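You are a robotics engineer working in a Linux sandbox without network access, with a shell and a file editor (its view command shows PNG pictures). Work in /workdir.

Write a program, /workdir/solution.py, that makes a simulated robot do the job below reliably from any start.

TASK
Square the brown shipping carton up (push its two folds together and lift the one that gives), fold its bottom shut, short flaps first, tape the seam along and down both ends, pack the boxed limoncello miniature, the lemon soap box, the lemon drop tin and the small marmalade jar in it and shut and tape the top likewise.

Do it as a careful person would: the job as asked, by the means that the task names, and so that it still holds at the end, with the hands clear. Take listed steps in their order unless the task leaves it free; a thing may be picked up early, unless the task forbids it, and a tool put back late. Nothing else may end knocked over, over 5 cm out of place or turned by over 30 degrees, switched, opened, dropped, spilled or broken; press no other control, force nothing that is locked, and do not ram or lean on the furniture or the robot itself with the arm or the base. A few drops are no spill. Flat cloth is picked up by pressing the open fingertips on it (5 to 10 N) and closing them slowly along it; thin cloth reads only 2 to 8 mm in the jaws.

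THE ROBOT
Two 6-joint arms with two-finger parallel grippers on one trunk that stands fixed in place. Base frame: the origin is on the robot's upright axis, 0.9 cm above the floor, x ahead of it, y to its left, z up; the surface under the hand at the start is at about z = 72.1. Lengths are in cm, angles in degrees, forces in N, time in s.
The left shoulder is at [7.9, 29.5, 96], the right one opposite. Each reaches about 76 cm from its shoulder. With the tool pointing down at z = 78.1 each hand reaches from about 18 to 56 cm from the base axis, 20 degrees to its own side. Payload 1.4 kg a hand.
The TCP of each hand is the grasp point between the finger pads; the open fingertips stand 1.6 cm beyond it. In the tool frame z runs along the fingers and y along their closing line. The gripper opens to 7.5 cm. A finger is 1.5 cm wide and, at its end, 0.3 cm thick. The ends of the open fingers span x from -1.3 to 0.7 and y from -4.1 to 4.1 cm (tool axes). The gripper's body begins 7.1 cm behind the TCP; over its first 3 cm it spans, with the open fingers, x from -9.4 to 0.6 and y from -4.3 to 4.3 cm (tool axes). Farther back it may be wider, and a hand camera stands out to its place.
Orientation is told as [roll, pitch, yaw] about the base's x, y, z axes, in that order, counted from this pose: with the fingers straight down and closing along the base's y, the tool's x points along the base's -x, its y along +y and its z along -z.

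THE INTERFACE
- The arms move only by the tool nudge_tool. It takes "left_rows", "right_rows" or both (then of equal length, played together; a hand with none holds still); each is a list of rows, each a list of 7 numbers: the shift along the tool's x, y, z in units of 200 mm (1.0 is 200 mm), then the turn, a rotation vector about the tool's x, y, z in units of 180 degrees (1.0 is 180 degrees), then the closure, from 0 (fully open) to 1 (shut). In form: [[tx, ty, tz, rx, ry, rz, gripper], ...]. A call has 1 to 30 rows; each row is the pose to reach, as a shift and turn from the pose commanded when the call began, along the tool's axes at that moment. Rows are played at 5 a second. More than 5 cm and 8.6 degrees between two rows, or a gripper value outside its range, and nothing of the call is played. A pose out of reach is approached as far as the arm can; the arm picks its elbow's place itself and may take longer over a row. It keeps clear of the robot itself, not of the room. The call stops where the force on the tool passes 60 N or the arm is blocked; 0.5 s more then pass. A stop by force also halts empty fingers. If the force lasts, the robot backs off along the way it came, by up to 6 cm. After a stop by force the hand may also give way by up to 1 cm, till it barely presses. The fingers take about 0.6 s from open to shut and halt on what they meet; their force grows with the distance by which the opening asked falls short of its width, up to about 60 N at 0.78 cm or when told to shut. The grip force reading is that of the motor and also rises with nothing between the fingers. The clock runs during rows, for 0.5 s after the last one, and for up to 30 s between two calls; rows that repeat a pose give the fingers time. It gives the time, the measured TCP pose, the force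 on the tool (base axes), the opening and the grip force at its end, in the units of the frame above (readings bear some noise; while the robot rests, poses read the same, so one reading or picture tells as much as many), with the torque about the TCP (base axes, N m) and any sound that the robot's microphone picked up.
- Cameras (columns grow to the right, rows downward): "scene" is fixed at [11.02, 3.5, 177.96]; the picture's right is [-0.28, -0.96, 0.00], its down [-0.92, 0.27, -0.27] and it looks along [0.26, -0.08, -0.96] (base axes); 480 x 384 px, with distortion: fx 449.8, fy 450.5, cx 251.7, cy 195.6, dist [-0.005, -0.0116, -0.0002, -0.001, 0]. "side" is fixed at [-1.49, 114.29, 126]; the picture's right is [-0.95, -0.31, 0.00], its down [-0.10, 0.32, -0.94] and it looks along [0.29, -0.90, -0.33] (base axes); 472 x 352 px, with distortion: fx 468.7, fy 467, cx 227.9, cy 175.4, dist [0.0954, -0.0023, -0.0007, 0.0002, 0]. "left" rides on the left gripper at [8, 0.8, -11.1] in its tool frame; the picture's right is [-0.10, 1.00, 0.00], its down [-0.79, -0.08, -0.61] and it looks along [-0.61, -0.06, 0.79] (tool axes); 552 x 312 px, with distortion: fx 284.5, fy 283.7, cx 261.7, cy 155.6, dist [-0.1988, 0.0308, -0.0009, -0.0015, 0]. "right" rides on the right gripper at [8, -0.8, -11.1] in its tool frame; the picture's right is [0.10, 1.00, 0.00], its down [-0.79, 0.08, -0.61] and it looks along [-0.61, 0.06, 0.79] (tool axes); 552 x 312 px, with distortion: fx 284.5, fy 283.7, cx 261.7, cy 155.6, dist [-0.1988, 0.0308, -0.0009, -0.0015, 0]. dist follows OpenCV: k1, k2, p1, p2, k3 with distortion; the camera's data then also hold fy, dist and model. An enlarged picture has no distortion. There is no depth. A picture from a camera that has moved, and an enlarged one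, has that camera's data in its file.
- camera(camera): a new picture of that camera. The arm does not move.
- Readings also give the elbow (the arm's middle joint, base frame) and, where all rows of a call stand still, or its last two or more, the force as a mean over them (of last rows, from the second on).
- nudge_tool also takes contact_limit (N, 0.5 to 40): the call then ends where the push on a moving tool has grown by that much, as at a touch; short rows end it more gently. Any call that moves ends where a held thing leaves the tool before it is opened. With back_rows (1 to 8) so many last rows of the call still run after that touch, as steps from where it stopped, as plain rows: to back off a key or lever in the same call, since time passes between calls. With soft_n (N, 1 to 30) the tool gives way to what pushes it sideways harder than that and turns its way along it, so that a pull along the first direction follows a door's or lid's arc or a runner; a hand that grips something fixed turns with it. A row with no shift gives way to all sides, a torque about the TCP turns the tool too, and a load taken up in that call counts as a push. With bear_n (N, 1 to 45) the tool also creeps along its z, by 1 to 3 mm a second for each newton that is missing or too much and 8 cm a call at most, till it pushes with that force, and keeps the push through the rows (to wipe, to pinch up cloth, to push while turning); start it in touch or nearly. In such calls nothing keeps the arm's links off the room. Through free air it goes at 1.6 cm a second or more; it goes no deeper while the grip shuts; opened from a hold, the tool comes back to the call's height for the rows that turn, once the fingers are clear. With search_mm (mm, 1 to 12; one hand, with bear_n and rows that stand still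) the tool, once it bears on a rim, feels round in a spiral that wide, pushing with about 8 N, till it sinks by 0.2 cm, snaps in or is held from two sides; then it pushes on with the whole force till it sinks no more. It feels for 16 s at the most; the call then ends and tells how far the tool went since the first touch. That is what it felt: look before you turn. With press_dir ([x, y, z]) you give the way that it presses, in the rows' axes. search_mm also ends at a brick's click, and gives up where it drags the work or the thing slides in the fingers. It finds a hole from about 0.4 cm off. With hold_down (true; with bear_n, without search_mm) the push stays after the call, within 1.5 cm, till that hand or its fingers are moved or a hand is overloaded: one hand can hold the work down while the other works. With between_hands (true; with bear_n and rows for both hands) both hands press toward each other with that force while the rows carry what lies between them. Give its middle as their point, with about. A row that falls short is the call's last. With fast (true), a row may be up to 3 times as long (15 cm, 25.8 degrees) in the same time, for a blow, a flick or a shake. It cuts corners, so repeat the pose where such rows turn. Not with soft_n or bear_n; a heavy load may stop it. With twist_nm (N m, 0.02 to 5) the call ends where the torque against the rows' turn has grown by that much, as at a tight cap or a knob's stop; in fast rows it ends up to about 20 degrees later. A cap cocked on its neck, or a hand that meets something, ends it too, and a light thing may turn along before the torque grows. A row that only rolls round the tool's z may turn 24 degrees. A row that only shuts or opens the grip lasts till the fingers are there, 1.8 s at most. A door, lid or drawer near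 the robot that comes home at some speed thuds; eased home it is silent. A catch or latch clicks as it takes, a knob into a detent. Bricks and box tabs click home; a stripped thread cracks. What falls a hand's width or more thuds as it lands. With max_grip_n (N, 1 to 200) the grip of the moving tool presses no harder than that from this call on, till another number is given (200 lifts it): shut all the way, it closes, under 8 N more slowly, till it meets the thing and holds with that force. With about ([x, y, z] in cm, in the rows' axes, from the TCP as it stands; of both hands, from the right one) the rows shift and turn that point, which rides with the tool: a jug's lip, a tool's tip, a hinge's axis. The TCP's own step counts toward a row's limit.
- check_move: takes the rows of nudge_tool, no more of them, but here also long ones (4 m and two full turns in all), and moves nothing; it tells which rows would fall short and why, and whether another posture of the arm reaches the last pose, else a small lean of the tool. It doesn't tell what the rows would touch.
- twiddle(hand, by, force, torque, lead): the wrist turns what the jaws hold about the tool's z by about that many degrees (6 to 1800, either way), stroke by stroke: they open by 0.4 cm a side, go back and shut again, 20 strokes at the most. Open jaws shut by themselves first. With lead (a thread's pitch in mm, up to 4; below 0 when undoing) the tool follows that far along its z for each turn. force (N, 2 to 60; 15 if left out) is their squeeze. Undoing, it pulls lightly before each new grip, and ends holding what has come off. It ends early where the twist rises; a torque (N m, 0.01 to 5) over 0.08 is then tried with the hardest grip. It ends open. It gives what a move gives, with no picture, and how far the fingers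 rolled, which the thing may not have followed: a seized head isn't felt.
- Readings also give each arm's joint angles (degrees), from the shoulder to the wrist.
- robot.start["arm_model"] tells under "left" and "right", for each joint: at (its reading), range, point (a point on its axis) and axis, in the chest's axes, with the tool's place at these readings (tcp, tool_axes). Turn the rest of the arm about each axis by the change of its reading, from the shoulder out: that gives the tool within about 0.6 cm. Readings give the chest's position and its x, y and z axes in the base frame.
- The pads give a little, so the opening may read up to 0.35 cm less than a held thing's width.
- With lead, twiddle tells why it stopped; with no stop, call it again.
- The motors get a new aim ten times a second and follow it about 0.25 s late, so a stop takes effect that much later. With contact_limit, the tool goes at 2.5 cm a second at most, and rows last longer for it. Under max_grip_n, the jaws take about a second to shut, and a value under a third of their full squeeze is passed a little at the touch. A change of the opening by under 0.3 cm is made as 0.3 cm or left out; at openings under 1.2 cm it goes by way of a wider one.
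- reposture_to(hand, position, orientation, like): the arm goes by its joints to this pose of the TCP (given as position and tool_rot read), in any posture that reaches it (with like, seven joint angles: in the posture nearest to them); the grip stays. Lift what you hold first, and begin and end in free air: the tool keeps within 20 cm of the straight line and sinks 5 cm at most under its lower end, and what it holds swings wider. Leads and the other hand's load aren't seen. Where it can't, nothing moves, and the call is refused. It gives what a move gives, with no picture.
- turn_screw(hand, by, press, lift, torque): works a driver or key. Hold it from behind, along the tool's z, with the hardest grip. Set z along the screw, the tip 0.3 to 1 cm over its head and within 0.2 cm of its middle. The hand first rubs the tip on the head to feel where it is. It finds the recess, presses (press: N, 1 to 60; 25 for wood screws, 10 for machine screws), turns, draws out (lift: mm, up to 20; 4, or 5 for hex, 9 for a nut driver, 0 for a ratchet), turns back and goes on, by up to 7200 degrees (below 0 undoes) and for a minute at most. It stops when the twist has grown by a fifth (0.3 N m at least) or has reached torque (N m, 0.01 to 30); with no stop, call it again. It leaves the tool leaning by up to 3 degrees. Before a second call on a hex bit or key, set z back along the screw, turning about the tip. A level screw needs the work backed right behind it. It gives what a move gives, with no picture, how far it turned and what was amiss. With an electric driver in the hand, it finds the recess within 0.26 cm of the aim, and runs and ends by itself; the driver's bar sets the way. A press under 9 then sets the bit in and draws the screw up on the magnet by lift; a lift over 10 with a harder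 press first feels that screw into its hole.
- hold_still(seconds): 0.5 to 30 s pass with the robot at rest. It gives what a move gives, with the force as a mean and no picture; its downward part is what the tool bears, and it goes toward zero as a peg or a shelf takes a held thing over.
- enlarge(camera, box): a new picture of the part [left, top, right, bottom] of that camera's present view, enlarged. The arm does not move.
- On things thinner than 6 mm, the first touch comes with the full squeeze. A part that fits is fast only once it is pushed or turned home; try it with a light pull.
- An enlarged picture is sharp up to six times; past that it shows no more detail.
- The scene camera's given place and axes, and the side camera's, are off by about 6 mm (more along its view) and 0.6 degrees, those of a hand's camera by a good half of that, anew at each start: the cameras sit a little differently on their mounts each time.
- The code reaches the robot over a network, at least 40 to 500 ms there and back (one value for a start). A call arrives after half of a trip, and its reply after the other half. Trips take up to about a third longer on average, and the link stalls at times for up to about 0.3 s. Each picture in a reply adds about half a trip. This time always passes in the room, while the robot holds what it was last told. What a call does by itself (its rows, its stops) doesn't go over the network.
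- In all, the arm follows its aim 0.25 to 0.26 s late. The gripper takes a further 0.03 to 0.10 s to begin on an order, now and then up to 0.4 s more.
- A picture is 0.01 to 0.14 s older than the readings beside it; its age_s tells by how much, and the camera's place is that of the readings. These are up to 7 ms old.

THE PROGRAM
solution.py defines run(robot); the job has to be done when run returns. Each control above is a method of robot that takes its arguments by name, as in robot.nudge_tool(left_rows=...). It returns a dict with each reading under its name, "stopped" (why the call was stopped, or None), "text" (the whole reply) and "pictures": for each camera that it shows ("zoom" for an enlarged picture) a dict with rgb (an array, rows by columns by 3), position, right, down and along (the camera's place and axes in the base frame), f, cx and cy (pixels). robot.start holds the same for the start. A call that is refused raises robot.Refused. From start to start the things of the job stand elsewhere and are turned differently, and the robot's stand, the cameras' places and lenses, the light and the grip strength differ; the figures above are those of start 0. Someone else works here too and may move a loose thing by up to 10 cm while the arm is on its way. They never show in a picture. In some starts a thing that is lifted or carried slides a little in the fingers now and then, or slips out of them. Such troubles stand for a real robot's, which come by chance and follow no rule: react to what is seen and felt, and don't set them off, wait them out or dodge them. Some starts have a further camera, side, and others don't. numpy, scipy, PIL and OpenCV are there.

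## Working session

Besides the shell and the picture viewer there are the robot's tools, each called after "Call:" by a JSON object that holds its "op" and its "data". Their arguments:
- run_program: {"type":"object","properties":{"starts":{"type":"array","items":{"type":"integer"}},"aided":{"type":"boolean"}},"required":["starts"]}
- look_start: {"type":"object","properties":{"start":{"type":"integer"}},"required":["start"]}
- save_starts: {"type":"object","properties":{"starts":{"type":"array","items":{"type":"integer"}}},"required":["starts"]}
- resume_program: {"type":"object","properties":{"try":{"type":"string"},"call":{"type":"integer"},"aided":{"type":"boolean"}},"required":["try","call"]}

Start 0 reads:
clock: 0.0
left_position: [32.65, 22.02, 100.3]
left_tool_rot: [-0.3, 0.1, 0.0]
left_force: [-0.1, 0.4, -0.1]
left_torque: [0.02, -0.03, 0.02]
left_finger_gap: 7.5
left_finger_force: 0.1
left_joint angles: [14.3, 10.9, 0.0, 87.5, 81.7, 89.7, 14.2]
left_elbow: [12.79, 28.31, 121.9]
right_position: [32.09, -9.05, 96.5]
right_tool_rot: [0.3, -0.1, 0.2]
right_force: [-0.4, 0.5, 0.0]
right_torque: [-0.01, 0.0, -0.01]
right_finger_gap: 7.5
right_finger_force: 0.1
right_joint angles: [34.4, 21.5, 0.0, 82.3, 76.0, 89.7, 34.2]
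right_elbow: [15.61, -23.4, 120.6]
chest position: [0.01, -0.01, 96.01]
chest axes: [[1.0, 0.0, 0.0], [0.0, 1.0, 0.0], [0.0, 0.0, 1.0]]
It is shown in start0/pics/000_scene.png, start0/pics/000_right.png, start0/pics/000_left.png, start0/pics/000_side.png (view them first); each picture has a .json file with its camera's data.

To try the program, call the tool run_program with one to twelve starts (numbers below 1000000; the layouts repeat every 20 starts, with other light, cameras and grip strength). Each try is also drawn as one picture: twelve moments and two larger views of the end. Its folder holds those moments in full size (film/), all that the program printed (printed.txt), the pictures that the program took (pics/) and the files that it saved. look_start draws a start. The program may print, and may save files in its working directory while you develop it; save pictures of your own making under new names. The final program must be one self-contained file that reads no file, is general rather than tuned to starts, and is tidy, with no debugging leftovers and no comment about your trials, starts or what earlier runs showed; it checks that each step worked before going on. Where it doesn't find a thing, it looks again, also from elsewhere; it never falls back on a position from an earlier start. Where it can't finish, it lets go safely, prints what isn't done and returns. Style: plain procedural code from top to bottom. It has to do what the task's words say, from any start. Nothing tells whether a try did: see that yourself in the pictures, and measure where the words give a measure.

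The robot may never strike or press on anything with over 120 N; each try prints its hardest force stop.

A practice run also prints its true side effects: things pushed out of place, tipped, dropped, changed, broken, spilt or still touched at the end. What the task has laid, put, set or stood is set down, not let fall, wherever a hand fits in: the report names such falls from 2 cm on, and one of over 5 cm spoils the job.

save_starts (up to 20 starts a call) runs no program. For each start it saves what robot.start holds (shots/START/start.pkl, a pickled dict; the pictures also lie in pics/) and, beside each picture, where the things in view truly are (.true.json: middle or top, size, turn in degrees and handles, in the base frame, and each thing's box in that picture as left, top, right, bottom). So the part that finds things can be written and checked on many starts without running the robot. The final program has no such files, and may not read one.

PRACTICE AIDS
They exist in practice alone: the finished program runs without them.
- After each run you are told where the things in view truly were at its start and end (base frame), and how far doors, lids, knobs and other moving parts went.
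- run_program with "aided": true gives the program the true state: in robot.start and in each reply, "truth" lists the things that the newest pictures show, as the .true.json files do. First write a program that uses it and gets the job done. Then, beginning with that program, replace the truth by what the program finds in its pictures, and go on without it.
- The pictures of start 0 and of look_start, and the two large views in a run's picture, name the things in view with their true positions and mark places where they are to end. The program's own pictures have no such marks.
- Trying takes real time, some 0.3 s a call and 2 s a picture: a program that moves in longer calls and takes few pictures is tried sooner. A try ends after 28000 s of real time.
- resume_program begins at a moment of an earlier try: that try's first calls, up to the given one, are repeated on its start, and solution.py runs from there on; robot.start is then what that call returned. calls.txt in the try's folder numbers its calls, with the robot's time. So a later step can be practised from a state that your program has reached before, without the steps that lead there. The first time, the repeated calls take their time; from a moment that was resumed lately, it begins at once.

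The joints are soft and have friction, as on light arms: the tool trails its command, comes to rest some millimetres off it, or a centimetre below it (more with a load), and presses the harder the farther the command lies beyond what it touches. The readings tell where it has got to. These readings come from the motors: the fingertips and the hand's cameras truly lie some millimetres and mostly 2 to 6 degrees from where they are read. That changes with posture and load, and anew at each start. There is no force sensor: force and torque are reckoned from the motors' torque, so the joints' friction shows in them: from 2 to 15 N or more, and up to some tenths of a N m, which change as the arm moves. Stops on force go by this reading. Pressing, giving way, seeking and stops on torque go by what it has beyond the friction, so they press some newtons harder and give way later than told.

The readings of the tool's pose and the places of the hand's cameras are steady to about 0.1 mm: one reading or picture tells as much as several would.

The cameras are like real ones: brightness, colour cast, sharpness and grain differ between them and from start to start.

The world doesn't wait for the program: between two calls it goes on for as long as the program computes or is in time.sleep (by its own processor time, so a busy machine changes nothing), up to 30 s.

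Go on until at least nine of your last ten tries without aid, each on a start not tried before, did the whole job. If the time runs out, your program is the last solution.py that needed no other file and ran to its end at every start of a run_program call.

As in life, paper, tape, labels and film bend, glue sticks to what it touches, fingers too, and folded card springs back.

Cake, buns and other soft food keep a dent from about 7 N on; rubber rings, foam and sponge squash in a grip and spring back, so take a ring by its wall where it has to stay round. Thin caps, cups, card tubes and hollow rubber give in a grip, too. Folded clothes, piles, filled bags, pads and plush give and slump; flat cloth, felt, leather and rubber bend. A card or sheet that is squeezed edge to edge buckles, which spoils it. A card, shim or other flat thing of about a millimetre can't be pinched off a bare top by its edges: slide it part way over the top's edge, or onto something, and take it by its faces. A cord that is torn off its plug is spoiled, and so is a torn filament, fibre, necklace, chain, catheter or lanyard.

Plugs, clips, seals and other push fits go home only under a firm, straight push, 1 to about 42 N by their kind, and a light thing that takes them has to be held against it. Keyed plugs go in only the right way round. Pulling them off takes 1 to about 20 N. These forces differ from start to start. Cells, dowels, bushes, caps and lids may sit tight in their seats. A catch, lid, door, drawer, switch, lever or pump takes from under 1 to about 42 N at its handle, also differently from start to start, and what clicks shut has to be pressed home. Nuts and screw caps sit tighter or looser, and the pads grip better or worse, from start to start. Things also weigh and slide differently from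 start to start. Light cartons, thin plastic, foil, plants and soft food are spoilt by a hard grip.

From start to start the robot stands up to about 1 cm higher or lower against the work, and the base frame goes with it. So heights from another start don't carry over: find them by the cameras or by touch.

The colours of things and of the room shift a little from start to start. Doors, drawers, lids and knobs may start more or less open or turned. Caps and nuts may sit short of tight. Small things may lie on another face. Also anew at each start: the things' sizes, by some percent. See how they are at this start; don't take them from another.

```bash
cd /workdir; ls -laR . | head -50; cat start0/pics/*.json; nproc; free -g; python3 -V
```

```text
.:
total 16
drwxr-xr-x  4 agent agent 4096 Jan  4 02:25 .
drwxr-xr-x 22 root  root  4096 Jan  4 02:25 ..
drwxr-xr-x  2 agent agent 4096 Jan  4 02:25 pics
drwxr-xr-x  3 agent agent 4096 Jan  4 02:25 start0

./pics:
total 8
drwxr-xr-x 2 agent agent 4096 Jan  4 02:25 .
drwxr-xr-x 4 agent agent 4096 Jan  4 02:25 ..

./start0:
total 12
drwxr-xr-x 3 agent agent 4096 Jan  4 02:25 .
drwxr-xr-x 4 agent agent 4096 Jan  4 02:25 ..
drwxr-xr-x 2 agent agent 4096 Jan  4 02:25 pics

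./start0/pics:
total 1100
drwxr-xr-x 2 agent agent   4096 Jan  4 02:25 .
drwxr-xr-x 3 agent agent   4096 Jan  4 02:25 ..
-rw-r--r-- 1 agent agent    278 Jan  1  1970 000_left.json
-rw-r--r-- 1 agent agent 271917 Jan  1  1970 000_left.png
-rw-r--r-- 1 agent agent    275 Jan  1  1970 000_right.json
-rw-r--r-- 1 agent agent 257604 Jan  1  1970 000_right.png
-rw-r--r-- 1 agent agent    271 Jan  1  1970 000_scene.json
-rw-r--r-- 1 agent agent 284804 Jan  1  1970 000_scene.png
-rw-r--r-- 1 agent agent    276 Jan  1  1970 000_side.json
-rw-r--r-- 1 agent agent 279813 Jan  1  1970 000_side.png
{"position": [24.53, 22.84, 111.22], "right": [0.0984, 0.9952, -0.0045], "down": [0.7904, -0.0754, 0.6079], "along": [0.6046, -0.0633, -0.7941], "f": 284.5, "cx": 261.7, "cy": 155.6, "fy": 283.7, "dist": [-0.1988, 0.0308, -0.0009, -0.0015, 0], "model": "radial", "age_s": 0.129}{"position": [24.05, -9.96, 107.48], "right": [-0.1013, 0.9948, 0.0066], "down": [0.7883, 0.0762, 0.6107], "along": [0.607, 0.0671, -0.7919], "f": 284.5, "cx": 261.7, "cy": 155.6, "fy": 283.7, "dist": [-0.1988, 0.0308, -0.0009, -0.0015, 0], "model": "radial", "age_s": 0.125}{"position": [11.02, 3.5, 177.96], "right": [-0.2845, -0.9587, 0.0], "down": [-0.9239, 0.2742, -0.267], "along": [0.256, -0.076, -0.9637], "f": 449.8, "cx": 251.7, "cy": 195.6, "fy": 450.5, "dist": [-0.005, -0.0116, -0.0002, -0.001, 0], "model": "radial", "age_s": 0.134}{"position": [-1.49, 114.29, 126.0], "right": [-0.9515, -0.3077, 0.0], "down": [-0.1026, 0.3171, -0.9428], "along": [0.2901, -0.8971, -0.3333], "f": 468.7, "cx": 227.9, "cy": 175.4, "fy": 467.0, "dist": [0.0954, -0.0023, -0.0007, 0.0002, 0], "model": "radial", "age_s": 0.111}2
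               total        used        free      shared  buff/cache   available
Mem:               3           0           3           0           0           3
Swap:              0           0           0
Python 3.13.15
```

View /workdir/start0/pics/000_scene.png

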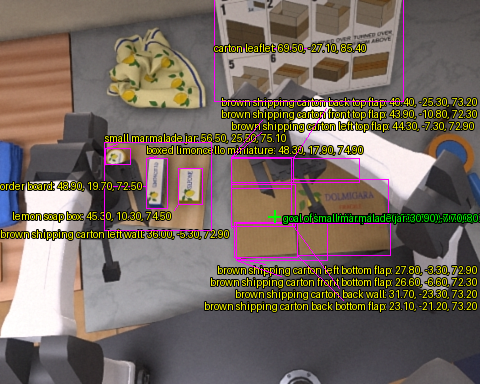

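View /workdir/start0/pics/000_right.png

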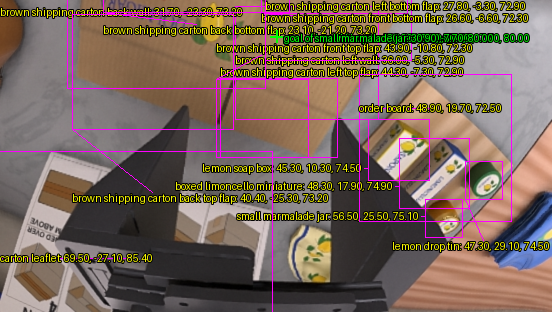

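View /workdir/start0/pics/000_left.png

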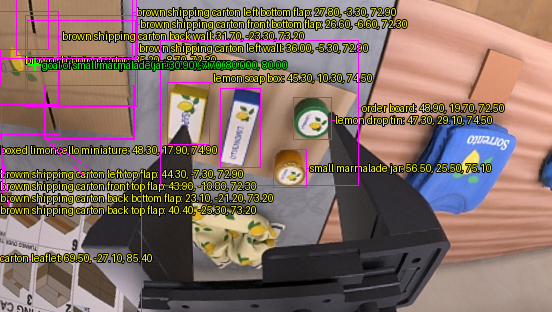

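View /workdir/start0/pics/000_side.png

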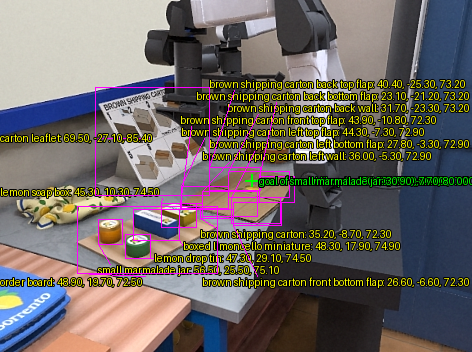

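Call:
{"op": "save_starts", "data": {"starts": [0,1,2,3,4,5,6,7,8,9,10,11,12,13,14,15,16,17,18,19]}}

```text
shots/0: start.pkl, pics/000_scene.true.json, pics/000_right.true.json, pics/000_left.true.json, pics/000_side.true.json
shots/1: start.pkl, pics/000_scene.true.json, pics/000_right.true.json, pics/000_left.true.json, pics/000_side.true.json
shots/2: start.pkl, pics/000_scene.true.json, pics/000_right.true.json, pics/000_left.true.json, pics/000_side.true.json
shots/3: start.pkl, pics/000_scene.true.json, pics/000_right.true.json, pics/000_left.true.json, pics/000_side.true.json
shots/4: start.pkl, pics/000_scene.true.json, pics/000_right.true.json, pics/000_left.true.json, pics/000_side.true.json
shots/5: start.pkl, pics/000_scene.true.json, pics/000_right.true.json, pics/000_left.true.json, pics/000_side.true.json
shots/6: start.pkl, pics/000_scene.true.json, pics/000_right.true.json, pics/000_left.true.json, pics/000_side.true.json
shots/7: start.pkl, pics/000_scene.true.json, pics/000_right.true.json, pics/000_left.true.json, pics/000_side.true.json
shots/8: start.pkl, pics/000_scene.true.json, pics/000_right.true.json, pics/000_left.true.json, pics/000_side.true.json
shots/9: start.pkl, pics/000_scene.true.json, pics/000_right.true.json, pics/000_left.true.json, pics/000_side.true.json
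shots/10: start.pkl, pics/000_scene.true.json, pics/000_right.true.json, pics/000_left.true.json, pics/000_side.true.json
shots/11: start.pkl, pics/000_scene.true.json, pics/000_right.true.json, pics/000_left.true.json, pics/000_side.true.json
shots/12: start.pkl, pics/000_scene.true.json, pics/000_right.true.json, pics/000_left.true.json, pics/000_side.true.json
shots/13: start.pkl, pics/000_scene.true.json, pics/000_right.true.json, pics/000_left.true.json, pics/000_side.true.json
shots/14: start.pkl, pics/000_scene.true.json, pics/000_right.true.json, pics/000_left.true.json, pics/000_side.true.json
shots/15: start.pkl, pics/000_scene.true.json, pics/000_right.true.json, pics/000_left.true.json, pics/000_side.true.json
shots/16: start.pkl, pics/000_scene.true.json, pics/000_right.true.json, pics/000_left.true.json, pics/000_side.true.json
shots/17: start.pkl, pics/000_scene.true.json, pics/000_right.true.json, pics/000_left.true.json, pics/000_side.true.json
shots/18: start.pkl, pics/000_scene.true.json, pics/000_right.true.json, pics/000_left.true.json, pics/000_side.true.json
shots/19: start.pkl, pics/000_scene.true.json, pics/000_right.true.json, pics/000_left.true.json, pics/000_side.true.json
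```

```bash
cd /workdir; ls shots/0 shots/0/pics; for f in shots/0/pics/*.true.json; do echo $f; cat $f; echo; done; python3 -c "
import pickle
s=pickle.load(open('shots/0/start.pkl','rb'))
for k,v in s.items():
    if k!='pictures': print(k,':',v)
print({k:(list(v.keys())) for k,v in s['pictures'].items()})
"; pip list 2>/dev/null
```

```text
shots/0:
pics
start.pkl

shots/0/pics:
000_left.json
000_left.png
000_left.true.json
000_right.json
000_right.png
000_right.true.json
000_scene.json
000_scene.png
000_scene.true.json
000_side.json
000_side.png
000_side.true.json
shots/0/pics/000_left.true.json
{"time_s": 0.0, "things": [{"name": "brown shipping carton", "centre": [35.2, -8.7, 72.3], "size": [22.0, 10.1, 0.4], "yaw": -103.0, "tilt": 0, "foot_top_z": [72.1, 72.5], "box": [25, 15, 137, 106]}, {"name": "boxed limoncello miniature", "centre": [48.3, 17.9, 74.9], "size": [11.6, 3.8, 3.8], "yaw": -18.0, "tilt": 0, "foot_top_z": [73.0, 76.8], "box": [220, 88, 260, 167]}, {"name": "brown shipping carton inside", "top": [30.9, -7.7, 80.0], "size": [20.8, 13.8], "yaw": -103.0}, {"name": "lemon soap box", "centre": [45.3, 10.3, 74.5], "size": [8.1, 5.1, 3.0], "yaw": -18.0, "tilt": 0, "foot_top_z": [73.0, 76.0], "box": [167, 82, 209, 144]}, {"name": "lemon drop tin", "centre": [47.3, 29.1, 74.5], "size": [5.7, 5.7, 3.1], "yaw": -21.0, "tilt": 0, "foot_top_z": [73.0, 76.1], "box": [293, 97, 331, 139]}, {"name": "small marmalade jar", "centre": [56.5, 25.5, 75.1], "size": [5.1, 5.1, 4.2], "yaw": -21.0, "tilt": 0, "foot_top_z": [73.0, 77.2], "box": [273, 149, 306, 187]}, {"name": "brown shipping carton left wall", "centre": [36.0, -5.3, 72.9], "moves": "turns", "axis": [-0.97, 0.23, 0.0], "pivot": [34.3, -12.6, 73.0], "now": 2.0, "shut_open": [90.0, 0.0], "box": [27, 20, 135, 105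]}, {"name": "brown shipping carton left bottom flap", "centre": [27.8, -3.3, 72.9], "handles": [[24.3, -5.0, 73.0]], "moves": "turns", "axis": [-0.23, -0.97, 0.03], "pivot": [31.5, -4.2, 72.9], "now": 0.0, "shut_open": [90.0, 0.0], "box": [16, -36, 132, 55]}, {"name": "brown shipping carton front bottom flap", "centre": [26.6, -6.6, 72.3], "handles": [[24.5, -2.5, 72.3]], "moves": "turns", "axis": [0.23, 0.97, 0.0], "pivot": [30.3, -7.5, 72.3], "now": 0.0, "shut_open": [90.0, 0.0], "box": [-17, -49, 136, 58]}, {"name": "brown shipping carton left top flap", "centre": [44.3, -7.3, 72.9], "handles": [[47.2, -8.0, 72.9]], "moves": "turns", "axis": [0.23, 0.97, -0.03], "pivot": [40.6, -6.4, 72.9], "now": 0.0, "shut_open": [90.0, 0.0], "box": [45, 85, 133, 138]}, {"name": "brown shipping carton front top flap", "centre": [43.9, -10.8, 72.3], "handles": [[46.8, -11.5, 72.3]], "moves": "turns", "axis": [-0.23, -0.97, 0.0], "pivot": [40.1, -9.9, 72.3], "now": 0.0, "shut_open": [90.0, 0.0], "box": [44, 85, 134, 139]}, {"name": "brown shipping carton back wall", "centre": [31.7, -23.3, 73.2], "moves": "turns", "axis": [-0.97, 0.23, 0.0], "pivot": [29.2, -34.0, 73.0], "now": 178.0, "shut_open": [90.0, 0.0], "box": [-47, 11, 58, 104]}, {"name": "brown shipping carton back bottom flap", "centre": [23.1, -21.2, 73.2], "handles": [[19.4, -24.0, 73.2]], "moves": "turns", "axis": [-0.23, -0.97, 0.0], "pivot": [26.8, -22.1, 73.2], "now": 0.0, "shut_open": [90.0, 0.0], "box": [-43, -31, 48, 49]}, {"name": "brown shipping carton back top flap", "centre": [40.4, -25.3, 73.2], "handles": [[43.3, -26.0, 73.2]], "moves": "turns", "axis": [0.23, 0.97, 0.0], "pivot": [36.7, -24.5, 73.2], "now": 0.0, "shut_open": [90.0, 0.0], "box": [-43, 71, 59, 134]}, {"name": "order board", "centre": [48.9, 19.7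, 72.5], "size": [20.5, 27.8, 0.9], "yaw": -21.0, "tilt": 0, "foot_top_z": [72.1, 73.0], "box": [160, 40, 358, 185]}, {"name": "carton leaflet", "centre": [69.5, -27.1, 85.4], "size": [42.0, 19.3, 26.5], "yaw": -97.0, "tilt": 0, "foot_top_z": [72.1, 98.6], "box": [-48, 173, 141, 345]}]}
shots/0/pics/000_right.true.json
{"time_s": 0.0, "things": [{"name": "brown shipping carton", "centre": [35.2, -8.7, 72.3], "size": [22.0, 10.1, 0.4], "yaw": -103.0, "tilt": 0, "foot_top_z": [72.1, 72.5]}, {"name": "boxed limoncello miniature", "centre": [48.3, 17.9, 74.9], "size": [11.6, 3.8, 3.8], "yaw": -18.0, "tilt": 0, "foot_top_z": [73.0, 76.8], "box": [399, 138, 469, 208]}, {"name": "brown shipping carton inside", "top": [30.9, -7.7, 80.0], "size": [20.8, 13.8], "yaw": -103.0}, {"name": "lemon soap box", "centre": [45.3, 10.3, 74.5], "size": [8.1, 5.1, 3.0], "yaw": -18.0, "tilt": 0, "foot_top_z": [73.0, 76.0], "box": [368, 119, 429, 180]}, {"name": "lemon drop tin", "centre": [47.3, 29.1, 74.5], "size": [5.7, 5.7, 3.1], "yaw": -21.0, "tilt": 0, "foot_top_z": [73.0, 76.1], "box": [465, 161, 502, 199]}, {"name": "small marmalade jar", "centre": [56.5, 25.5, 75.1], "size": [5.1, 5.1, 4.2], "yaw": -21.0, "tilt": 0, "foot_top_z": [73.0, 77.2], "box": [425, 199, 462, 237]}, {"name": "brown shipping carton left wall", "centre": [36.0, -5.3, 72.9], "moves": "turns", "axis": [-0.97, 0.23, 0.0], "pivot": [34.3, -12.6, 73.0], "now": 2.0, "shut_open": [90.0, 0.0], "box": [235, 6, 378, 119]}, {"name": "brown shipping carton left bottom flap", "centre": [27.8, -3.3, 72.9], "handles": [[24.3, -5.0, 73.0]], "moves": "turns", "axis": [-0.23, -0.97, 0.03], "pivot": [31.5, -4.2, 72.9], "now": 0.0, "shut_open": [90.0, 0.0], "box": [265, -57, 411, 60]}, {"name": "brown shipping carton front bottom flap",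 "centre": [26.6, -6.6, 72.3], "handles": [[24.5, -2.5, 72.3]], "moves": "turns", "axis": [0.23, 0.97, 0.0], "pivot": [30.3, -7.5, 72.3], "now": 0.0, "shut_open": [90.0, 0.0], "box": [261, -60, 407, 13]}, {"name": "brown shipping carton left top flap", "centre": [44.3, -7.3, 72.9], "handles": [[47.2, -8.0, 72.9]], "moves": "turns", "axis": [0.23, 0.97, -0.03], "pivot": [40.6, -6.4, 72.9], "now": 0.0, "shut_open": [90.0, 0.0], "box": [220, 78, 337, 157]}, {"name": "brown shipping carton front top flap", "centre": [43.9, -10.8, 72.3], "handles": [[46.8, -11.5, 72.3]], "moves": "turns", "axis": [-0.23, -0.97, 0.0], "pivot": [40.1, -9.9, 72.3], "now": 0.0, "shut_open": [90.0, 0.0], "box": [216, 79, 308, 157]}, {"name": "brown shipping carton back wall", "centre": [31.7, -23.3, 73.2], "moves": "turns", "axis": [-0.97, 0.23, 0.0], "pivot": [29.2, -34.0, 73.0], "now": 178.0, "shut_open": [90.0, 0.0], "box": [67, -60, 265, 88]}, {"name": "brown shipping carton back bottom flap", "centre": [23.1, -21.2, 73.2], "handles": [[19.4, -24.0, 73.2]], "moves": "turns", "axis": [-0.23, -0.97, 0.0], "pivot": [26.8, -22.1, 73.2], "now": 0.0, "shut_open": [90.0, 0.0], "box": [103, -59, 289, 12]}, {"name": "brown shipping carton back top flap", "centre": [40.4, -25.3, 73.2], "handles": [[43.3, -26.0, 73.2]], "moves": "turns", "axis": [0.23, 0.97, 0.0], "pivot": [36.7, -24.5, 73.2], "now": 0.0, "shut_open": [90.0, 0.0], "box": [72, 14, 233, 129]}, {"name": "order board", "centre": [48.9, 19.7, 72.5], "size": [20.5, 27.8, 0.9], "yaw": -21.0, "tilt": 0, "foot_top_z": [72.1, 73.0], "box": [359, 74, 511, 221]}, {"name": "carton leaflet", "centre": [69.5, -27.1, 85.4], "size": [42.0, 19.3, 26.5], "yaw": -97.0, "tilt": 0, "foot_top_z": [72.1, 98.6], "box": [-20, 151, 272, 370]}]}
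shots/0/pics/000_scene.true.json
{"time_s": 0.0, "things": [{"name": "brown shipping carton", "centre": [35.2, -8.7, 72.3], "size": [22.0, 10.1, 0.4], "yaw": -103.0, "tilt": 0, "foot_top_z": [72.1, 72.5]}, {"name": "boxed limoncello miniature", "centre": [48.3, 17.9, 74.9], "size": [11.6, 3.8, 3.8], "yaw": -18.0, "tilt": 0, "foot_top_z": [73.0, 76.8], "box": [146, 158, 167, 208]}, {"name": "brown shipping carton inside", "top": [30.9, -7.7, 80.0], "size": [20.8, 13.8], "yaw": -103.0}, {"name": "lemon soap box", "centre": [45.3, 10.3, 74.5], "size": [8.1, 5.1, 3.0], "yaw": -18.0, "tilt": 0, "foot_top_z": [73.0, 76.0], "box": [178, 168, 202, 204]}, {"name": "lemon drop tin", "centre": [47.3, 29.1, 74.5], "size": [5.7, 5.7, 3.1], "yaw": -21.0, "tilt": 0, "foot_top_z": [73.0, 76.1]}, {"name": "small marmalade jar", "centre": [56.5, 25.5, 75.1], "size": [5.1, 5.1, 4.2], "yaw": -21.0, "tilt": 0, "foot_top_z": [73.0, 77.2], "box": [105, 148, 130, 164]}, {"name": "brown shipping carton left wall", "centre": [36.0, -5.3, 72.9], "moves": "turns", "axis": [-0.97, 0.23, 0.0], "pivot": [34.3, -12.6, 73.0], "now": 2.0, "shut_open": [90.0, 0.0], "box": [231, 184, 295, 226]}, {"name": "brown shipping carton left bottom flap", "centre": [27.8, -3.3, 72.9], "handles": [[24.3, -5.0, 73.0]], "moves": "turns", "axis": [-0.23, -0.97, 0.03], "pivot": [31.5, -4.2, 72.9], "now": 0.0, "shut_open": [90.0, 0.0], "box": [234, 222, 297, 257]}, {"name": "brown shipping carton front bottom flap", "centre": [26.6, -6.6, 72.3], "handles": [[24.5, -2.5, 72.3]], "moves": "turns", "axis": [0.23, 0.97, 0.0], "pivot": [30.3, -7.5, 72.3], "now": 0.0, "shut_open": [90.0, 0.0], "box": [236, 223, 327, 260]}, {"name": "brown shipping carton left top flap", "centre": [44.3, -7.3, 72.9], "handles": [[47.2, -8.0, 72.9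]], "moves": "turns", "axis": [0.23, 0.97, -0.03], "pivot": [40.6, -6.4, 72.9], "now": 0.0, "shut_open": [90.0, 0.0], "box": [231, 158, 291, 188]}, {"name": "brown shipping carton front top flap", "centre": [43.9, -10.8, 72.3], "handles": [[46.8, -11.5, 72.3]], "moves": "turns", "axis": [-0.23, -0.97, 0.0], "pivot": [40.1, -9.9, 72.3], "now": 0.0, "shut_open": [90.0, 0.0], "box": [231, 157, 293, 182]}, {"name": "brown shipping carton back wall", "centre": [31.7, -23.3, 73.2], "moves": "turns", "axis": [-0.97, 0.23, 0.0], "pivot": [29.2, -34.0, 73.0], "now": 178.0, "shut_open": [90.0, 0.0], "box": [291, 179, 388, 223]}, {"name": "brown shipping carton back bottom flap", "centre": [23.1, -21.2, 73.2], "handles": [[19.4, -24.0, 73.2]], "moves": "turns", "axis": [-0.23, -0.97, 0.0], "pivot": [26.8, -22.1, 73.2], "now": 0.0, "shut_open": [90.0, 0.0], "box": [297, 217, 390, 255]}, {"name": "brown shipping carton back top flap", "centre": [40.4, -25.3, 73.2], "handles": [[43.3, -26.0, 73.2]], "moves": "turns", "axis": [0.23, 0.97, 0.0], "pivot": [36.7, -24.5, 73.2], "now": 0.0, "shut_open": [90.0, 0.0], "box": [293, 158, 359, 182]}, {"name": "order board", "centre": [48.9, 19.7, 72.5], "size": [20.5, 27.8, 0.9], "yaw": -21.0, "tilt": 0, "foot_top_z": [72.1, 73.0], "box": [104, 142, 211, 230]}, {"name": "carton leaflet", "centre": [69.5, -27.1, 85.4], "size": [42.0, 19.3, 26.5], "yaw": -97.0, "tilt": 0, "foot_top_z": [72.1, 98.6], "box": [214, -7, 403, 101]}]}
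shots/0/pics/000_side.true.json
{"time_s": 0.0, "things": [{"name": "brown shipping carton", "centre": [35.2, -8.7, 72.3], "size": [22.0, 10.1, 0.4], "yaw": -103.0, "tilt": 0, "foot_top_z": [72.1, 72.5], "box": [200, 209, 233, 218]}, {"name": "boxed limoncello miniature", "centre": [48.3, 17.9, 74.9], "size": [11.6, 3.8, 3.8], "yaw": -18.0, "tilt": 0, "foot_top_z": [73.0, 76.8], "box": [133, 209, 179, 240]}, {"name": "brown shipping carton inside", "top": [30.9, -7.7, 80.0], "size": [20.8, 13.8], "yaw": -103.0}, {"name": "lemon soap box", "centre": [45.3, 10.3, 74.5], "size": [8.1, 5.1, 3.0], "yaw": -18.0, "tilt": 0, "foot_top_z": [73.0, 76.0], "box": [161, 203, 196, 227]}, {"name": "lemon drop tin", "centre": [47.3, 29.1, 74.5], "size": [5.7, 5.7, 3.1], "yaw": -21.0, "tilt": 0, "foot_top_z": [73.0, 76.1], "box": [125, 234, 150, 258]}, {"name": "small marmalade jar", "centre": [56.5, 25.5, 75.1], "size": [5.1, 5.1, 4.2], "yaw": -21.0, "tilt": 0, "foot_top_z": [73.0, 77.2], "box": [98, 219, 122, 244]}, {"name": "brown shipping carton left wall", "centre": [36.0, -5.3, 72.9], "moves": "turns", "axis": [-0.97, 0.23, 0.0], "pivot": [34.3, -12.6, 73.0], "now": 2.0, "shut_open": [90.0, 0.0], "box": [202, 191, 257, 216]}, {"name": "brown shipping carton left bottom flap", "centre": [27.8, -3.3, 72.9], "handles": [[24.3, -5.0, 73.0]], "moves": "turns", "axis": [-0.23, -0.97, 0.03], "pivot": [31.5, -4.2, 72.9], "now": 0.0, "shut_open": [90.0, 0.0], "box": [231, 197, 280, 223]}, {"name": "brown shipping carton front bottom flap", "centre": [26.6, -6.6, 72.3], "handles": [[24.5, -2.5, 72.3]], "moves": "turns", "axis": [0.23, 0.97, 0.0], "pivot": [30.3, -7.5, 72.3], "now": 0.0, "shut_open": [90.0, 0.0], "box": [233, 202, 281, 225]}, {"name": "brown shipping carton left top flap", "centre":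 [44.3, -7.3, 72.9], "handles": [[47.2, -8.0, 72.9]], "moves": "turns", "axis": [0.23, 0.97, -0.03], "pivot": [40.6, -6.4, 72.9], "now": 0.0, "shut_open": [90.0, 0.0], "box": [181, 186, 228, 208]}, {"name": "brown shipping carton front top flap", "centre": [43.9, -10.8, 72.3], "handles": [[46.8, -11.5, 72.3]], "moves": "turns", "axis": [-0.23, -0.97, 0.0], "pivot": [40.1, -9.9, 72.3], "now": 0.0, "shut_open": [90.0, 0.0], "box": [180, 203, 202, 209]}, {"name": "brown shipping carton back wall", "centre": [31.7, -23.3, 73.2], "moves": "turns", "axis": [-0.97, 0.23, 0.0], "pivot": [29.2, -34.0, 73.0], "now": 178.0, "shut_open": [90.0, 0.0], "box": [228, 171, 289, 197]}, {"name": "brown shipping carton back bottom flap", "centre": [23.1, -21.2, 73.2], "handles": [[19.4, -24.0, 73.2]], "moves": "turns", "axis": [-0.23, -0.97, 0.0], "pivot": [26.8, -22.1, 73.2], "now": 0.0, "shut_open": [90.0, 0.0], "box": [259, 176, 294, 202]}, {"name": "brown shipping carton back top flap", "centre": [40.4, -25.3, 73.2], "handles": [[43.3, -26.0, 73.2]], "moves": "turns", "axis": [0.23, 0.97, 0.0], "pivot": [36.7, -24.5, 73.2], "now": 0.0, "shut_open": [90.0, 0.0], "box": [209, 167, 260, 190]}, {"name": "order board", "centre": [48.9, 19.7, 72.5], "size": [20.5, 27.8, 0.9], "yaw": -21.0, "tilt": 0, "foot_top_z": [72.1, 73.0], "box": [77, 206, 217, 273]}, {"name": "carton leaflet", "centre": [69.5, -27.1, 85.4], "size": [42.0, 19.3, 26.5], "yaw": -97.0, "tilt": 0, "foot_top_z": [72.1, 98.6], "box": [95, 87, 209, 195]}]}
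stopped : None
text : clock: 0.0
left_position: [32.65, 22.02, 100.3]
left_tool_rot: [-0.3, 0.1, 0.0]
left_force: [-0.1, 0.4, -0.1]
left_torque: [0.02, -0.03, 0.02]
left_finger_gap: 7.5
left_finger_force: 0.1
left_joint angles: [14.3, 10.9, 0.0, 87.5, 81.7, 89.7, 14.2]
left_elbow: [12.79, 28.31, 121.9]
right_position: [32.09, -9.05, 96.5]
right_tool_rot: [0.3, -0.1, 0.2]
right_force: [-0.4, 0.5, 0.0]
right_torque: [-0.01, 0.0, -0.01]
right_finger_gap: 7.5
right_finger_force: 0.1
right_joint angles: [34.4, 21.5, 0.0, 82.3, 76.0, 89.7, 34.2]
right_elbow: [15.61, -23.4, 120.6]
chest position: [0.01, -0.01, 96.01]
chest axes: [[1.0, 0.0, 0.0], [0.0, 1.0, 0.0], [0.0, 0.0, 1.0]]
clock : 0.0
left_position : [32.65, 22.02, 100.3]
left_tool_rot : [-0.3, 0.1, 0.0]
left_force : [-0.1, 0.4, -0.1]
left_torque : [0.02, -0.03, 0.02]
left_finger_gap : 7.5
left_finger_force : 0.1
left_joint angles : [14.3, 10.9, 0.0, 87.5, 81.7, 89.7, 14.2]
left_elbow : [12.79, 28.31, 121.9]
right_position : [32.09, -9.05, 96.5]
right_tool_rot : [0.3, -0.1, 0.2]
right_force : [-0.4, 0.5, 0.0]
right_torque : [-0.01, 0.0, -0.01]
right_finger_gap : 7.5
right_finger_force : 0.1
right_joint angles : [34.4, 21.5, 0.0, 82.3, 76.0, 89.7, 34.2]
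right_elbow : [15.61, -23.4, 120.6]
chest position : [0.01, -0.01, 96.01]
chest axes : [[1.0, 0.0, 0.0], [0.0, 1.0, 0.0], [0.0, 0.0, 1.0]]
arm_model : {'left': {'at': [14.26, 10.88, 0.0, 87.46, 81.74, 89.71, 14.23], 'range': [[-148.0, 173.0], [-88.0, 118.0], [0.0, 0.0], [2.0, 175.0], [-88.0, 88.0], [2.0, 178.0], [-118.0, 118.0]], 'point': [[6.0, 30.0, -4.09], [7.94, 29.5, 0.0], [7.94, 29.5, 0.0], [12.77, 28.28, 25.93], [37.1, 22.09, 28.31], [40.92, 21.12, 20.91], [37.09, 22.08, 17.38]], 'axis': [[0.0, 0.0, -1.0], [0.2463, 0.9692, 0.0], [0.0, 0.0, 0.0], [0.2463, 0.9692, 0.0], [0.2463, 0.9692, 0.0], [0.9692, -0.2463, -0.0012], [0.0024, 0.0046, 1.0]], 'slides': [False, False, False, False, False, False, False], 'tcp': [32.65, 22.02, 4.29], 'tool_axes': [[-1.0, 0.0005, 0.0024], [0.0005, 1.0, -0.0046], [-0.0024, -0.0046, -1.0]]}, 'right': {'at': [34.39, 21.48, 0.0, 82.33, 75.96, 89.74, 34.17], 'range': [[-148.0, 173.0], [-88.0, 118.0], [0.0, 0.0], [2.0, 175.0], [-88.0, 88.0], [2.0, 178.0], [-118.0, 118.0]], 'point': [[6.0, -30.0, -4.09], [7.65, -28.87, 0.0], [7.65, -28.87, 0.0], [15.63, -23.41, 24.57], [36.44, -9.16, 24.55], [39.73, -6.92, 17.16], [36.47, -9.13, 13.62]], 'axis': [[0.0, 0.0, 1.0], [-0.5648, 0.8252, 0.0], [0.0, 0.0, 0.0], [-0.5648, 0.8252, 0.0], [-0.5648, 0.8252, 0.0], [-0.8252, -0.5648, -0.0041], [0.0009, 0.006, -1.0]], 'slides': [False, False, False, False, False, False, False], 'tcp': [32.08, -9.06, 0.51], 'tool_axes': [[-1.0, -0.0039, -0.0009], [-0.0039, 1.0, 0.006], [0.0009, 0.006, -1.0]]}}
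{'scene': ['position', 'right', 'down', 'along', 'f', 'cx', 'cy', 'fy', 'dist', 'model', 'age_s', 'rgb'], 'right': ['position', 'right', 'down', 'along', 'f', 'cx', 'cy', 'fy', 'dist', 'model', 'age_s', 'rgb'], 'left': ['position', 'right', 'down', 'along', 'f', 'cx', 'cy', 'fy', 'dist', 'model', 'age_s', 'rgb'], 'side': ['position', 'right', 'down', 'along', 'f', 'cx', 'cy', 'fy', 'dist', 'model', 'age_s', 'rgb']}
```

```bash
cd /workdir; mkdir -p tools view; cat > tools/mont.py <<'E'
import sys,cv2,numpy as np
def mont(files,out,cols=3,scale=1.0,label=True):
    ims=[]
    for f in files:
        im=cv2.imread(f) if isinstance(f,str) else f
        if im is None: continue
        im=cv2.resize(im,None,fx=scale,fy=scale,interpolation=cv2.INTER_CUBIC if scale>1 else cv2.INTER_AREA)
        if label and isinstance(f,str): cv2.putText(im,'/'.join(f.split('/')[-3:]).replace('/pics','').replace('.png',''),(3,14),0,0.45,(0,255,255),1)
        ims.append(im)
    h=max(i.shape[0] for i in ims);w=max(i.shape[1] for i in ims)
    rows=(len(ims)+cols-1)//cols
    M=np.zeros((rows*h,min(cols,len(ims))*w,3),np.uint8)
    for k,i in enumerate(ims):
        r,c=divmod(k,cols);M[r*h:r*h+i.shape[0],c*w:c*w+i.shape[1]]=i
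    cv2.imwrite(out,M)
if __name__=='__main__':
    mont(sys.argv[4:],sys.argv[1],int(sys.argv[2]),float(sys.argv[3]))
E
python3 tools/mont.py view/a.png 3 1 $(for i in 0 1 2 3 4 5 6 7 8; do echo shots/$i/pics/000_scene.png; done)
python3 tools/mont.py view/b.png 4 1 $(for i in 9 10 11 12 13 14 15 16 17 18 19; do echo shots/$i/pics/000_scene.png; done)
python3 - <<'E'
import json,glob
for s in range(20):
    T={}
    for f in glob.glob(f'/workdir/shots/{s}/pics/*.true.json'):
        for t in json.load(open(f))['things']: T[t['name']]=t
    print(s)
    for n,t in T.items():
        if 'flap' in n or 'wall' in n or 'inside' in n: continue
        print('   ',n[:22],t.get('centre'),t.get('size'),t.get('yaw'),t.get('tilt'),t.get('handles',''))
E
python3 -c "
import importlib
for m in ['mujoco','torch','matplotlib','sklearn','skimage','numba','pybullet']:
    try: importlib.import_module(m);print(m,'ok')
    except Exception as e: print(m,'no')
"; which gcc g++ cc
```

```text
0
    brown shipping carton [35.2, -8.7, 72.3] [22.0, 10.1, 0.4] -103.0 0 
    boxed limoncello minia [48.3, 17.9, 74.9] [11.6, 3.8, 3.8] -18.0 0 
    lemon soap box [45.3, 10.3, 74.5] [8.1, 5.1, 3.0] -18.0 0 
    lemon drop tin [47.3, 29.1, 74.5] [5.7, 5.7, 3.1] -21.0 0 
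    small marmalade jar [56.5, 25.5, 75.1] [5.1, 5.1, 4.2] -21.0 0 
    order board [48.9, 19.7, 72.5] [20.5, 27.8, 0.9] -21.0 0 
    carton leaflet [69.5, -27.1, 85.4] [42.0, 19.3, 26.5] -97.0 0 
1
    brown shipping carton [41.6, -38.1, 73.7] [22.0, 10.1, 0.4] -108.0 0 
    boxed limoncello minia [50.9, -1.6, 76.3] [12.2, 4.0, 4.0] 24.0 0 
    lemon soap box [54.2, -10.1, 75.9] [8.5, 5.3, 3.2] 24.0 0 
    lemon drop tin [42.3, 7.2, 75.9] [6.0, 6.0, 3.2] 21.0 0 
    small marmalade jar [51.4, 10.7, 76.3] [5.2, 5.2, 3.9] 21.0 0 
2
    brown shipping carton [34.8, -30.2, 72.5] [22.0, 10.1, 0.4] -95.0 0 
    boxed limoncello minia [58.3, -7.5, 75.1] [11.7, 3.9, 3.9] 59.0 0 
    lemon soap box [64.9, -11.9, 74.7] [8.2, 5.1, 3.1] 59.0 0 
    lemon drop tin [47.7, -5.9, 74.6] [5.4, 5.4, 3.0] 56.0 0 
    small marmalade jar [52.9, 1.8, 75.1] [5.3, 5.3, 3.9] 56.0 0 
    blue tape gun [34.9, -72.0, 75.3] [30.7, 12.5, 5.8] -5.0 0 [[25.5, -73.0, 75.3]]
    order board [56.8, -6.4, 72.7] [19.3, 26.9, 0.8] 56.0 0 
3
    brown shipping carton [37.4, -17.9, 73.1] [22.0, 10.1, 0.4] -74.0 0 
    boxed limoncello minia [49.3, 16.1, 75.5] [10.9, 3.6, 3.6] -150.0 0 
    lemon soap box [45.3, 24.0, 75.1] [7.6, 4.7, 2.8] -150.0 0 
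    lemon drop tin [58.5, 8.6, 75.2] [5.6, 5.6, 3.0] -153.0 0 
    small marmalade jar [50.0, 4.2, 75.7] [5.4, 5.4, 3.9] -153.0 0 
    terracotta tile [41.5, 59.3, 73.3] [10.0, 10.0, 0.9] -94.0 0 
    folded blue t-shirt [60.8, 57.1, 78.0] [18.9, 22.9, 2.1] -94.0 0 
4
    brown shipping carton [44.4, -10.2, 73.2] [22.0, 10.1, 0.4] -69.0 0 
    boxed limoncello minia [47.5, 25.9, 75.8] [11.8, 3.9, 3.9] 169.0 0 
    lemon soap box [49.3, 33.6, 75.4] [8.2, 5.1, 3.1] 169.0 0 
    lemon drop tin [49.8, 15.3, 75.4] [5.9, 5.9, 3.1] 166.0 0 
    small marmalade jar [40.5, 17.5, 75.8] [4.9, 4.9, 3.8] 166.0 0 
    order board [47.0, 24.1, 73.4] [19.8, 27.0, 0.9] 166.0 0 
5
    brown shipping carton [37.1, -18.7, 72.6] [22.0, 10.1, 0.4] -70.0 0 
    boxed limoncello minia [50.4, 20.4, 75.1] [11.5, 3.8, 3.8] -143.0 0 
    lemon soap box [45.8, 27.2, 74.7] [8.0, 5.0, 3.0] -143.0 0 
    lemon drop tin [59.7, 14.4, 74.6] [5.9, 5.9, 2.8] -146.0 0 
    small marmalade jar [52.6, 9.6, 75.2] [5.0, 5.0, 4.1] -146.0 0 
    terracotta tile [44.6, 61.1, 72.8] [9.3, 9.3, 0.9] -98.0 0 
6
    brown shipping carton [39.4, -16.5, 72.9] [22.0, 10.1, 0.4] -81.0 0 
    boxed limoncello minia [44.5, 16.3, 75.5] [12.0, 4.0, 4.0] -146.0 0 
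    lemon soap box [39.8, 23.9, 75.1] [8.4, 5.2, 3.1] -146.0 0 
    lemon drop tin [54.1, 9.4, 74.9] [5.3, 5.3, 2.8] -149.0 0 
    small marmalade jar [46.3, 4.6, 75.7] [5.5, 5.5, 4.4] -149.0 0 
    terracotta tile [45.5, 58.8, 73.2] [9.3, 9.3, 0.8] -92.0 180 
    folded blue t-shirt [64.9, 57.3, 77.9] [18.9, 22.9, 2.1] -92.0 0 
7
    brown shipping carton [44.1, -1.3, 73.7] [22.0, 10.1, 0.4] -75.0 0 
    boxed limoncello minia [42.2, 30.9, 76.2] [11.7, 3.9, 3.9] 155.0 0 
    lemon soap box [46.1, 38.3, 75.8] [8.1, 5.1, 3.0] 155.0 0 
    lemon drop tin [41.4, 19.6, 75.7] [5.7, 5.7, 2.9] 152.0 0 
    small marmalade jar [33.2, 23.9, 76.3] [5.5, 5.5, 4.1] 152.0 0 
    order board [41.2, 29.1, 73.9] [19.2, 28.7, 0.7] 152.0 0 
8
    brown shipping carton [30.8, -9.9, 72.7] [22.0, 10.1, 0.4] -13.0 0 
    boxed limoncello minia [41.7, 19.4, 75.3] [12.0, 4.0, 4.0] 72.0 0 
    lemon soap box [49.7, 16.3, 74.9] [8.4, 5.2, 3.1] 72.0 0 
    lemon drop tin [30.0, 19.0, 74.7] [5.3, 5.3, 2.8] 69.0 0 
    small marmalade jar [33.4, 27.6, 75.6] [5.4, 5.4, 4.4] 69.0 0 
    terracotta tile [40.9, 64.7, 73.0] [9.5, 9.5, 0.9] 85.0 180 
9
    boxed limoncello minia [40.3, 16.9, 74.7] [11.2, 3.7, 3.7] -107.0 0 
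    lemon soap box [31.9, 20.0, 74.3] [7.8, 4.9, 2.9] -107.0 0 
    lemon drop tin [52.3, 17.7, 74.4] [5.5, 5.5, 3.1] -110.0 0 
    small marmalade jar [48.9, 8.5, 75.0] [5.4, 5.4, 4.4] -110.0 0 
    terracotta tile [38.5, 60.7, 72.5] [9.4, 9.4, 0.8] -95.0 180 
    folded blue t-shirt [57.9, 57.7, 75.1] [18.9, 22.9, 2.1] -93.0 0 
10
    brown shipping carton [49.3, -6.8, 72.6] [22.0, 10.1, 0.4] -31.0 0 
    boxed limoncello minia [35.6, 30.7, 75.1] [11.2, 3.7, 3.7] -175.0 0 
    lemon soap box [35.2, 39.7, 74.7] [7.8, 4.9, 2.9] -175.0 0 
    lemon drop tin [40.8, 19.7, 74.7] [5.2, 5.2, 2.9] -178.0 0 
    small marmalade jar [31.2, 19.3, 75.4] [5.3, 5.3, 4.4] -178.0 0 
    order board [35.7, 28.6, 72.8] [19.9, 30.9, 0.8] -178.0 0 
11
    brown shipping carton [42.8, -16.1, 72.9] [22.0, 10.1, 0.4] -102.0 0 
    boxed limoncello minia [59.7, 12.4, 75.3] [10.7, 3.5, 3.5] 71.0 0 
    lemon soap box [68.0, 9.0, 74.9] [7.4, 4.7, 2.8] 71.0 0 
    lemon drop tin [47.7, 12.3, 75.0] [5.9, 5.9, 3.0] 68.0 0 
    small marmalade jar [51.1, 20.7, 75.5] [5.5, 5.5, 4.1] 68.0 0 
    terracotta tile [45.1, 60.4, 73.1] [9.8, 9.8, 0.9] -89.0 0 
    folded blue t-shirt [64.6, 59.7, 77.8] [18.9, 22.9, 2.1] -89.0 0 
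12
    brown shipping carton [25.0, -27.7, 72.8] [22.0, 10.1, 0.4] -126.0 0 
    boxed limoncello minia [42.7, -0.6, 75.3] [11.5, 3.8, 3.8] -60.0 0 
    lemon soap box [35.2, -4.4, 74.9] [8.0, 5.0, 3.0] -60.0 0 
    lemon drop tin [49.9, 8.0, 74.9] [5.1, 5.1, 2.9] -63.0 0 
    small marmalade jar [53.9, 0.1, 75.5] [5.5, 5.5, 4.1] -63.0 0 
    terracotta tile [41.7, 44.4, 73.1] [9.2, 9.2, 0.8] -103.0 0 
    folded blue t-shirt [60.4, 39.2, 73.7] [18.9, 22.9, 2.1] -105.0 0 
13
    brown shipping carton [38.7, -27.6, 72.3] [22.0, 10.1, 0.4] -112.0 0 
    boxed limoncello minia [48.2, 4.4, 74.9] [11.8, 3.9, 3.9] 155.0 0 
    lemon soap box [52.0, 11.6, 74.5] [8.2, 5.1, 3.1] 155.0 0 
    lemon drop tin [47.8, -6.7, 74.4] [5.6, 5.6, 3.0] 152.0 0 
    small marmalade jar [39.1, -2.1, 74.9] [5.2, 5.2, 3.9] 152.0 0 
    terracotta tile [37.2, 49.5, 72.6] [9.3, 9.3, 0.9] -91.0 0 
    folded blue t-shirt [56.6, 48.4, 73.2] [18.9, 22.9, 2.1] -92.0 0 
14
    brown shipping carton [39.8, -17.6, 73.2] [22.0, 10.1, 0.4] -66.0 0 
    boxed limoncello minia [44.1, 11.1, 75.9] [12.0, 4.0, 4.0] 61.0 0 
    lemon soap box [51.5, 6.4, 75.4] [8.3, 5.2, 3.1] 61.0 0 
    lemon drop tin [32.4, 13.0, 75.4] [5.4, 5.4, 3.1] 58.0 0 
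    small marmalade jar [37.3, 20.8, 75.9] [5.0, 5.0, 4.0] 58.0 0 
    order board [42.3, 12.2, 73.4] [18.9, 30.1, 0.9] 58.0 0 
15
    brown shipping carton [49.6, -11.7, 72.2] [22.0, 10.1, 0.4] -96.0 0 
    boxed limoncello minia [62.2, 21.3, 74.7] [11.9, 3.9, 3.9] 172.0 0 
    lemon soap box [63.9, 29.9, 74.3] [8.3, 5.2, 3.1] 172.0 0 
    lemon drop tin [64.5, 9.8, 74.2] [5.9, 5.9, 2.9] 169.0 0 
    small marmalade jar [55.7, 11.5, 74.8] [4.9, 4.9, 4.2] 169.0 0 
    terracotta tile [45.8, 64.3, 72.5] [9.7, 9.7, 0.9] -88.0 0 
    folded blue t-shirt [65.2, 64.1, 77.2] [18.9, 22.9, 2.1] -87.0 0 
16
    brown shipping carton [39.3, -18.8, 73.0] [22.0, 10.1, 0.4] -67.0 0 
    boxed limoncello minia [45.1, 11.9, 75.6] [11.7, 3.9, 3.9] -35.0 0 
    lemon soap box [39.9, 5.1, 75.1] [8.1, 5.1, 3.0] -35.0 0 
    lemon drop tin [47.8, 23.3, 75.2] [5.3, 5.3, 3.2] -38.0 0 
    small marmalade jar [55.4, 17.4, 75.8] [5.3, 5.3, 4.3] -38.0 0 
    terracotta tile [38.3, 55.7, 73.3] [9.7, 9.7, 0.8] -87.0 0 
    folded blue t-shirt [57.9, 55.2, 75.9] [18.9, 22.9, 2.1] -86.0 0 
17
    boxed limoncello minia [29.3, 21.7, 74.9] [12.1, 4.0, 4.0] -64.0 0 
    lemon soap box [22.0, 18.5, 74.4] [8.4, 5.3, 3.2] -64.0 0 
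    lemon drop tin [36.4, 30.0, 74.4] [5.9, 5.9, 3.1] -67.0 0 
    small marmalade jar [40.2, 21.2, 74.9] [5.3, 5.3, 4.0] -67.0 0 
    order board [31.0, 22.4, 72.5] [19.7, 27.0, 0.8] -67.0 0 
    lemon print tea towel [70.2, 33.9, 73.9] None None None 
18
    brown shipping carton [29.6, -19.8, 72.7] [22.0, 10.1, 0.4] -86.0 0 
    boxed limoncello minia [35.6, 14.2, 75.1] [10.7, 3.6, 3.6] -130.0 0 
    lemon soap box [29.4, 20.0, 74.7] [7.5, 4.7, 2.8] -130.0 0 
    lemon drop tin [46.3, 10.1, 74.8] [5.2, 5.2, 2.9] -133.0 0 
    small marmalade jar [40.4, 3.8, 75.4] [5.5, 5.5, 4.2] -133.0 0 
    folded blue t-shirt [50.2, 54.0, 75.6] [18.9, 22.9, 2.1] -90.0 0 
    terracotta tile [30.8, 56.0, 72.9] [9.5, 9.5, 0.9] 89.0 180 
19
    brown shipping carton [39.6, -8.4, 72.7] [22.0, 10.1, 0.4] -61.0 0 
    boxed limoncello minia [43.8, 19.7, 75.1] [11.0, 3.6, 3.6] 126.0 0 
    lemon soap box [51.0, 24.4, 74.7] [7.6, 4.8, 2.9] 126.0 0 
    lemon drop tin [37.7, 9.7, 74.9] [5.5, 5.5, 3.2] 123.0 0 
    small marmalade jar [32.2, 18.1, 75.4] [5.5, 5.5, 4.3] 123.0 0 
    order board [42.1, 18.6, 72.9] [20.6, 29.2, 0.8] 123.0 0 
mujoco ok
torch no
matplotlib no
sklearn no
skimage no
numba no
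pybullet nowhich: no gcc in (/usr/local/sbin:/usr/local/bin:/usr/sbin:/usr/bin:/sbin:/bin)
which: no g++ in (/usr/local/sbin:/usr/local/bin:/usr/sbin:/usr/bin:/sbin:/bin)
which: no cc in (/usr/local/sbin:/usr/local/bin:/usr/sbin:/usr/bin:/sbin:/bin)
```

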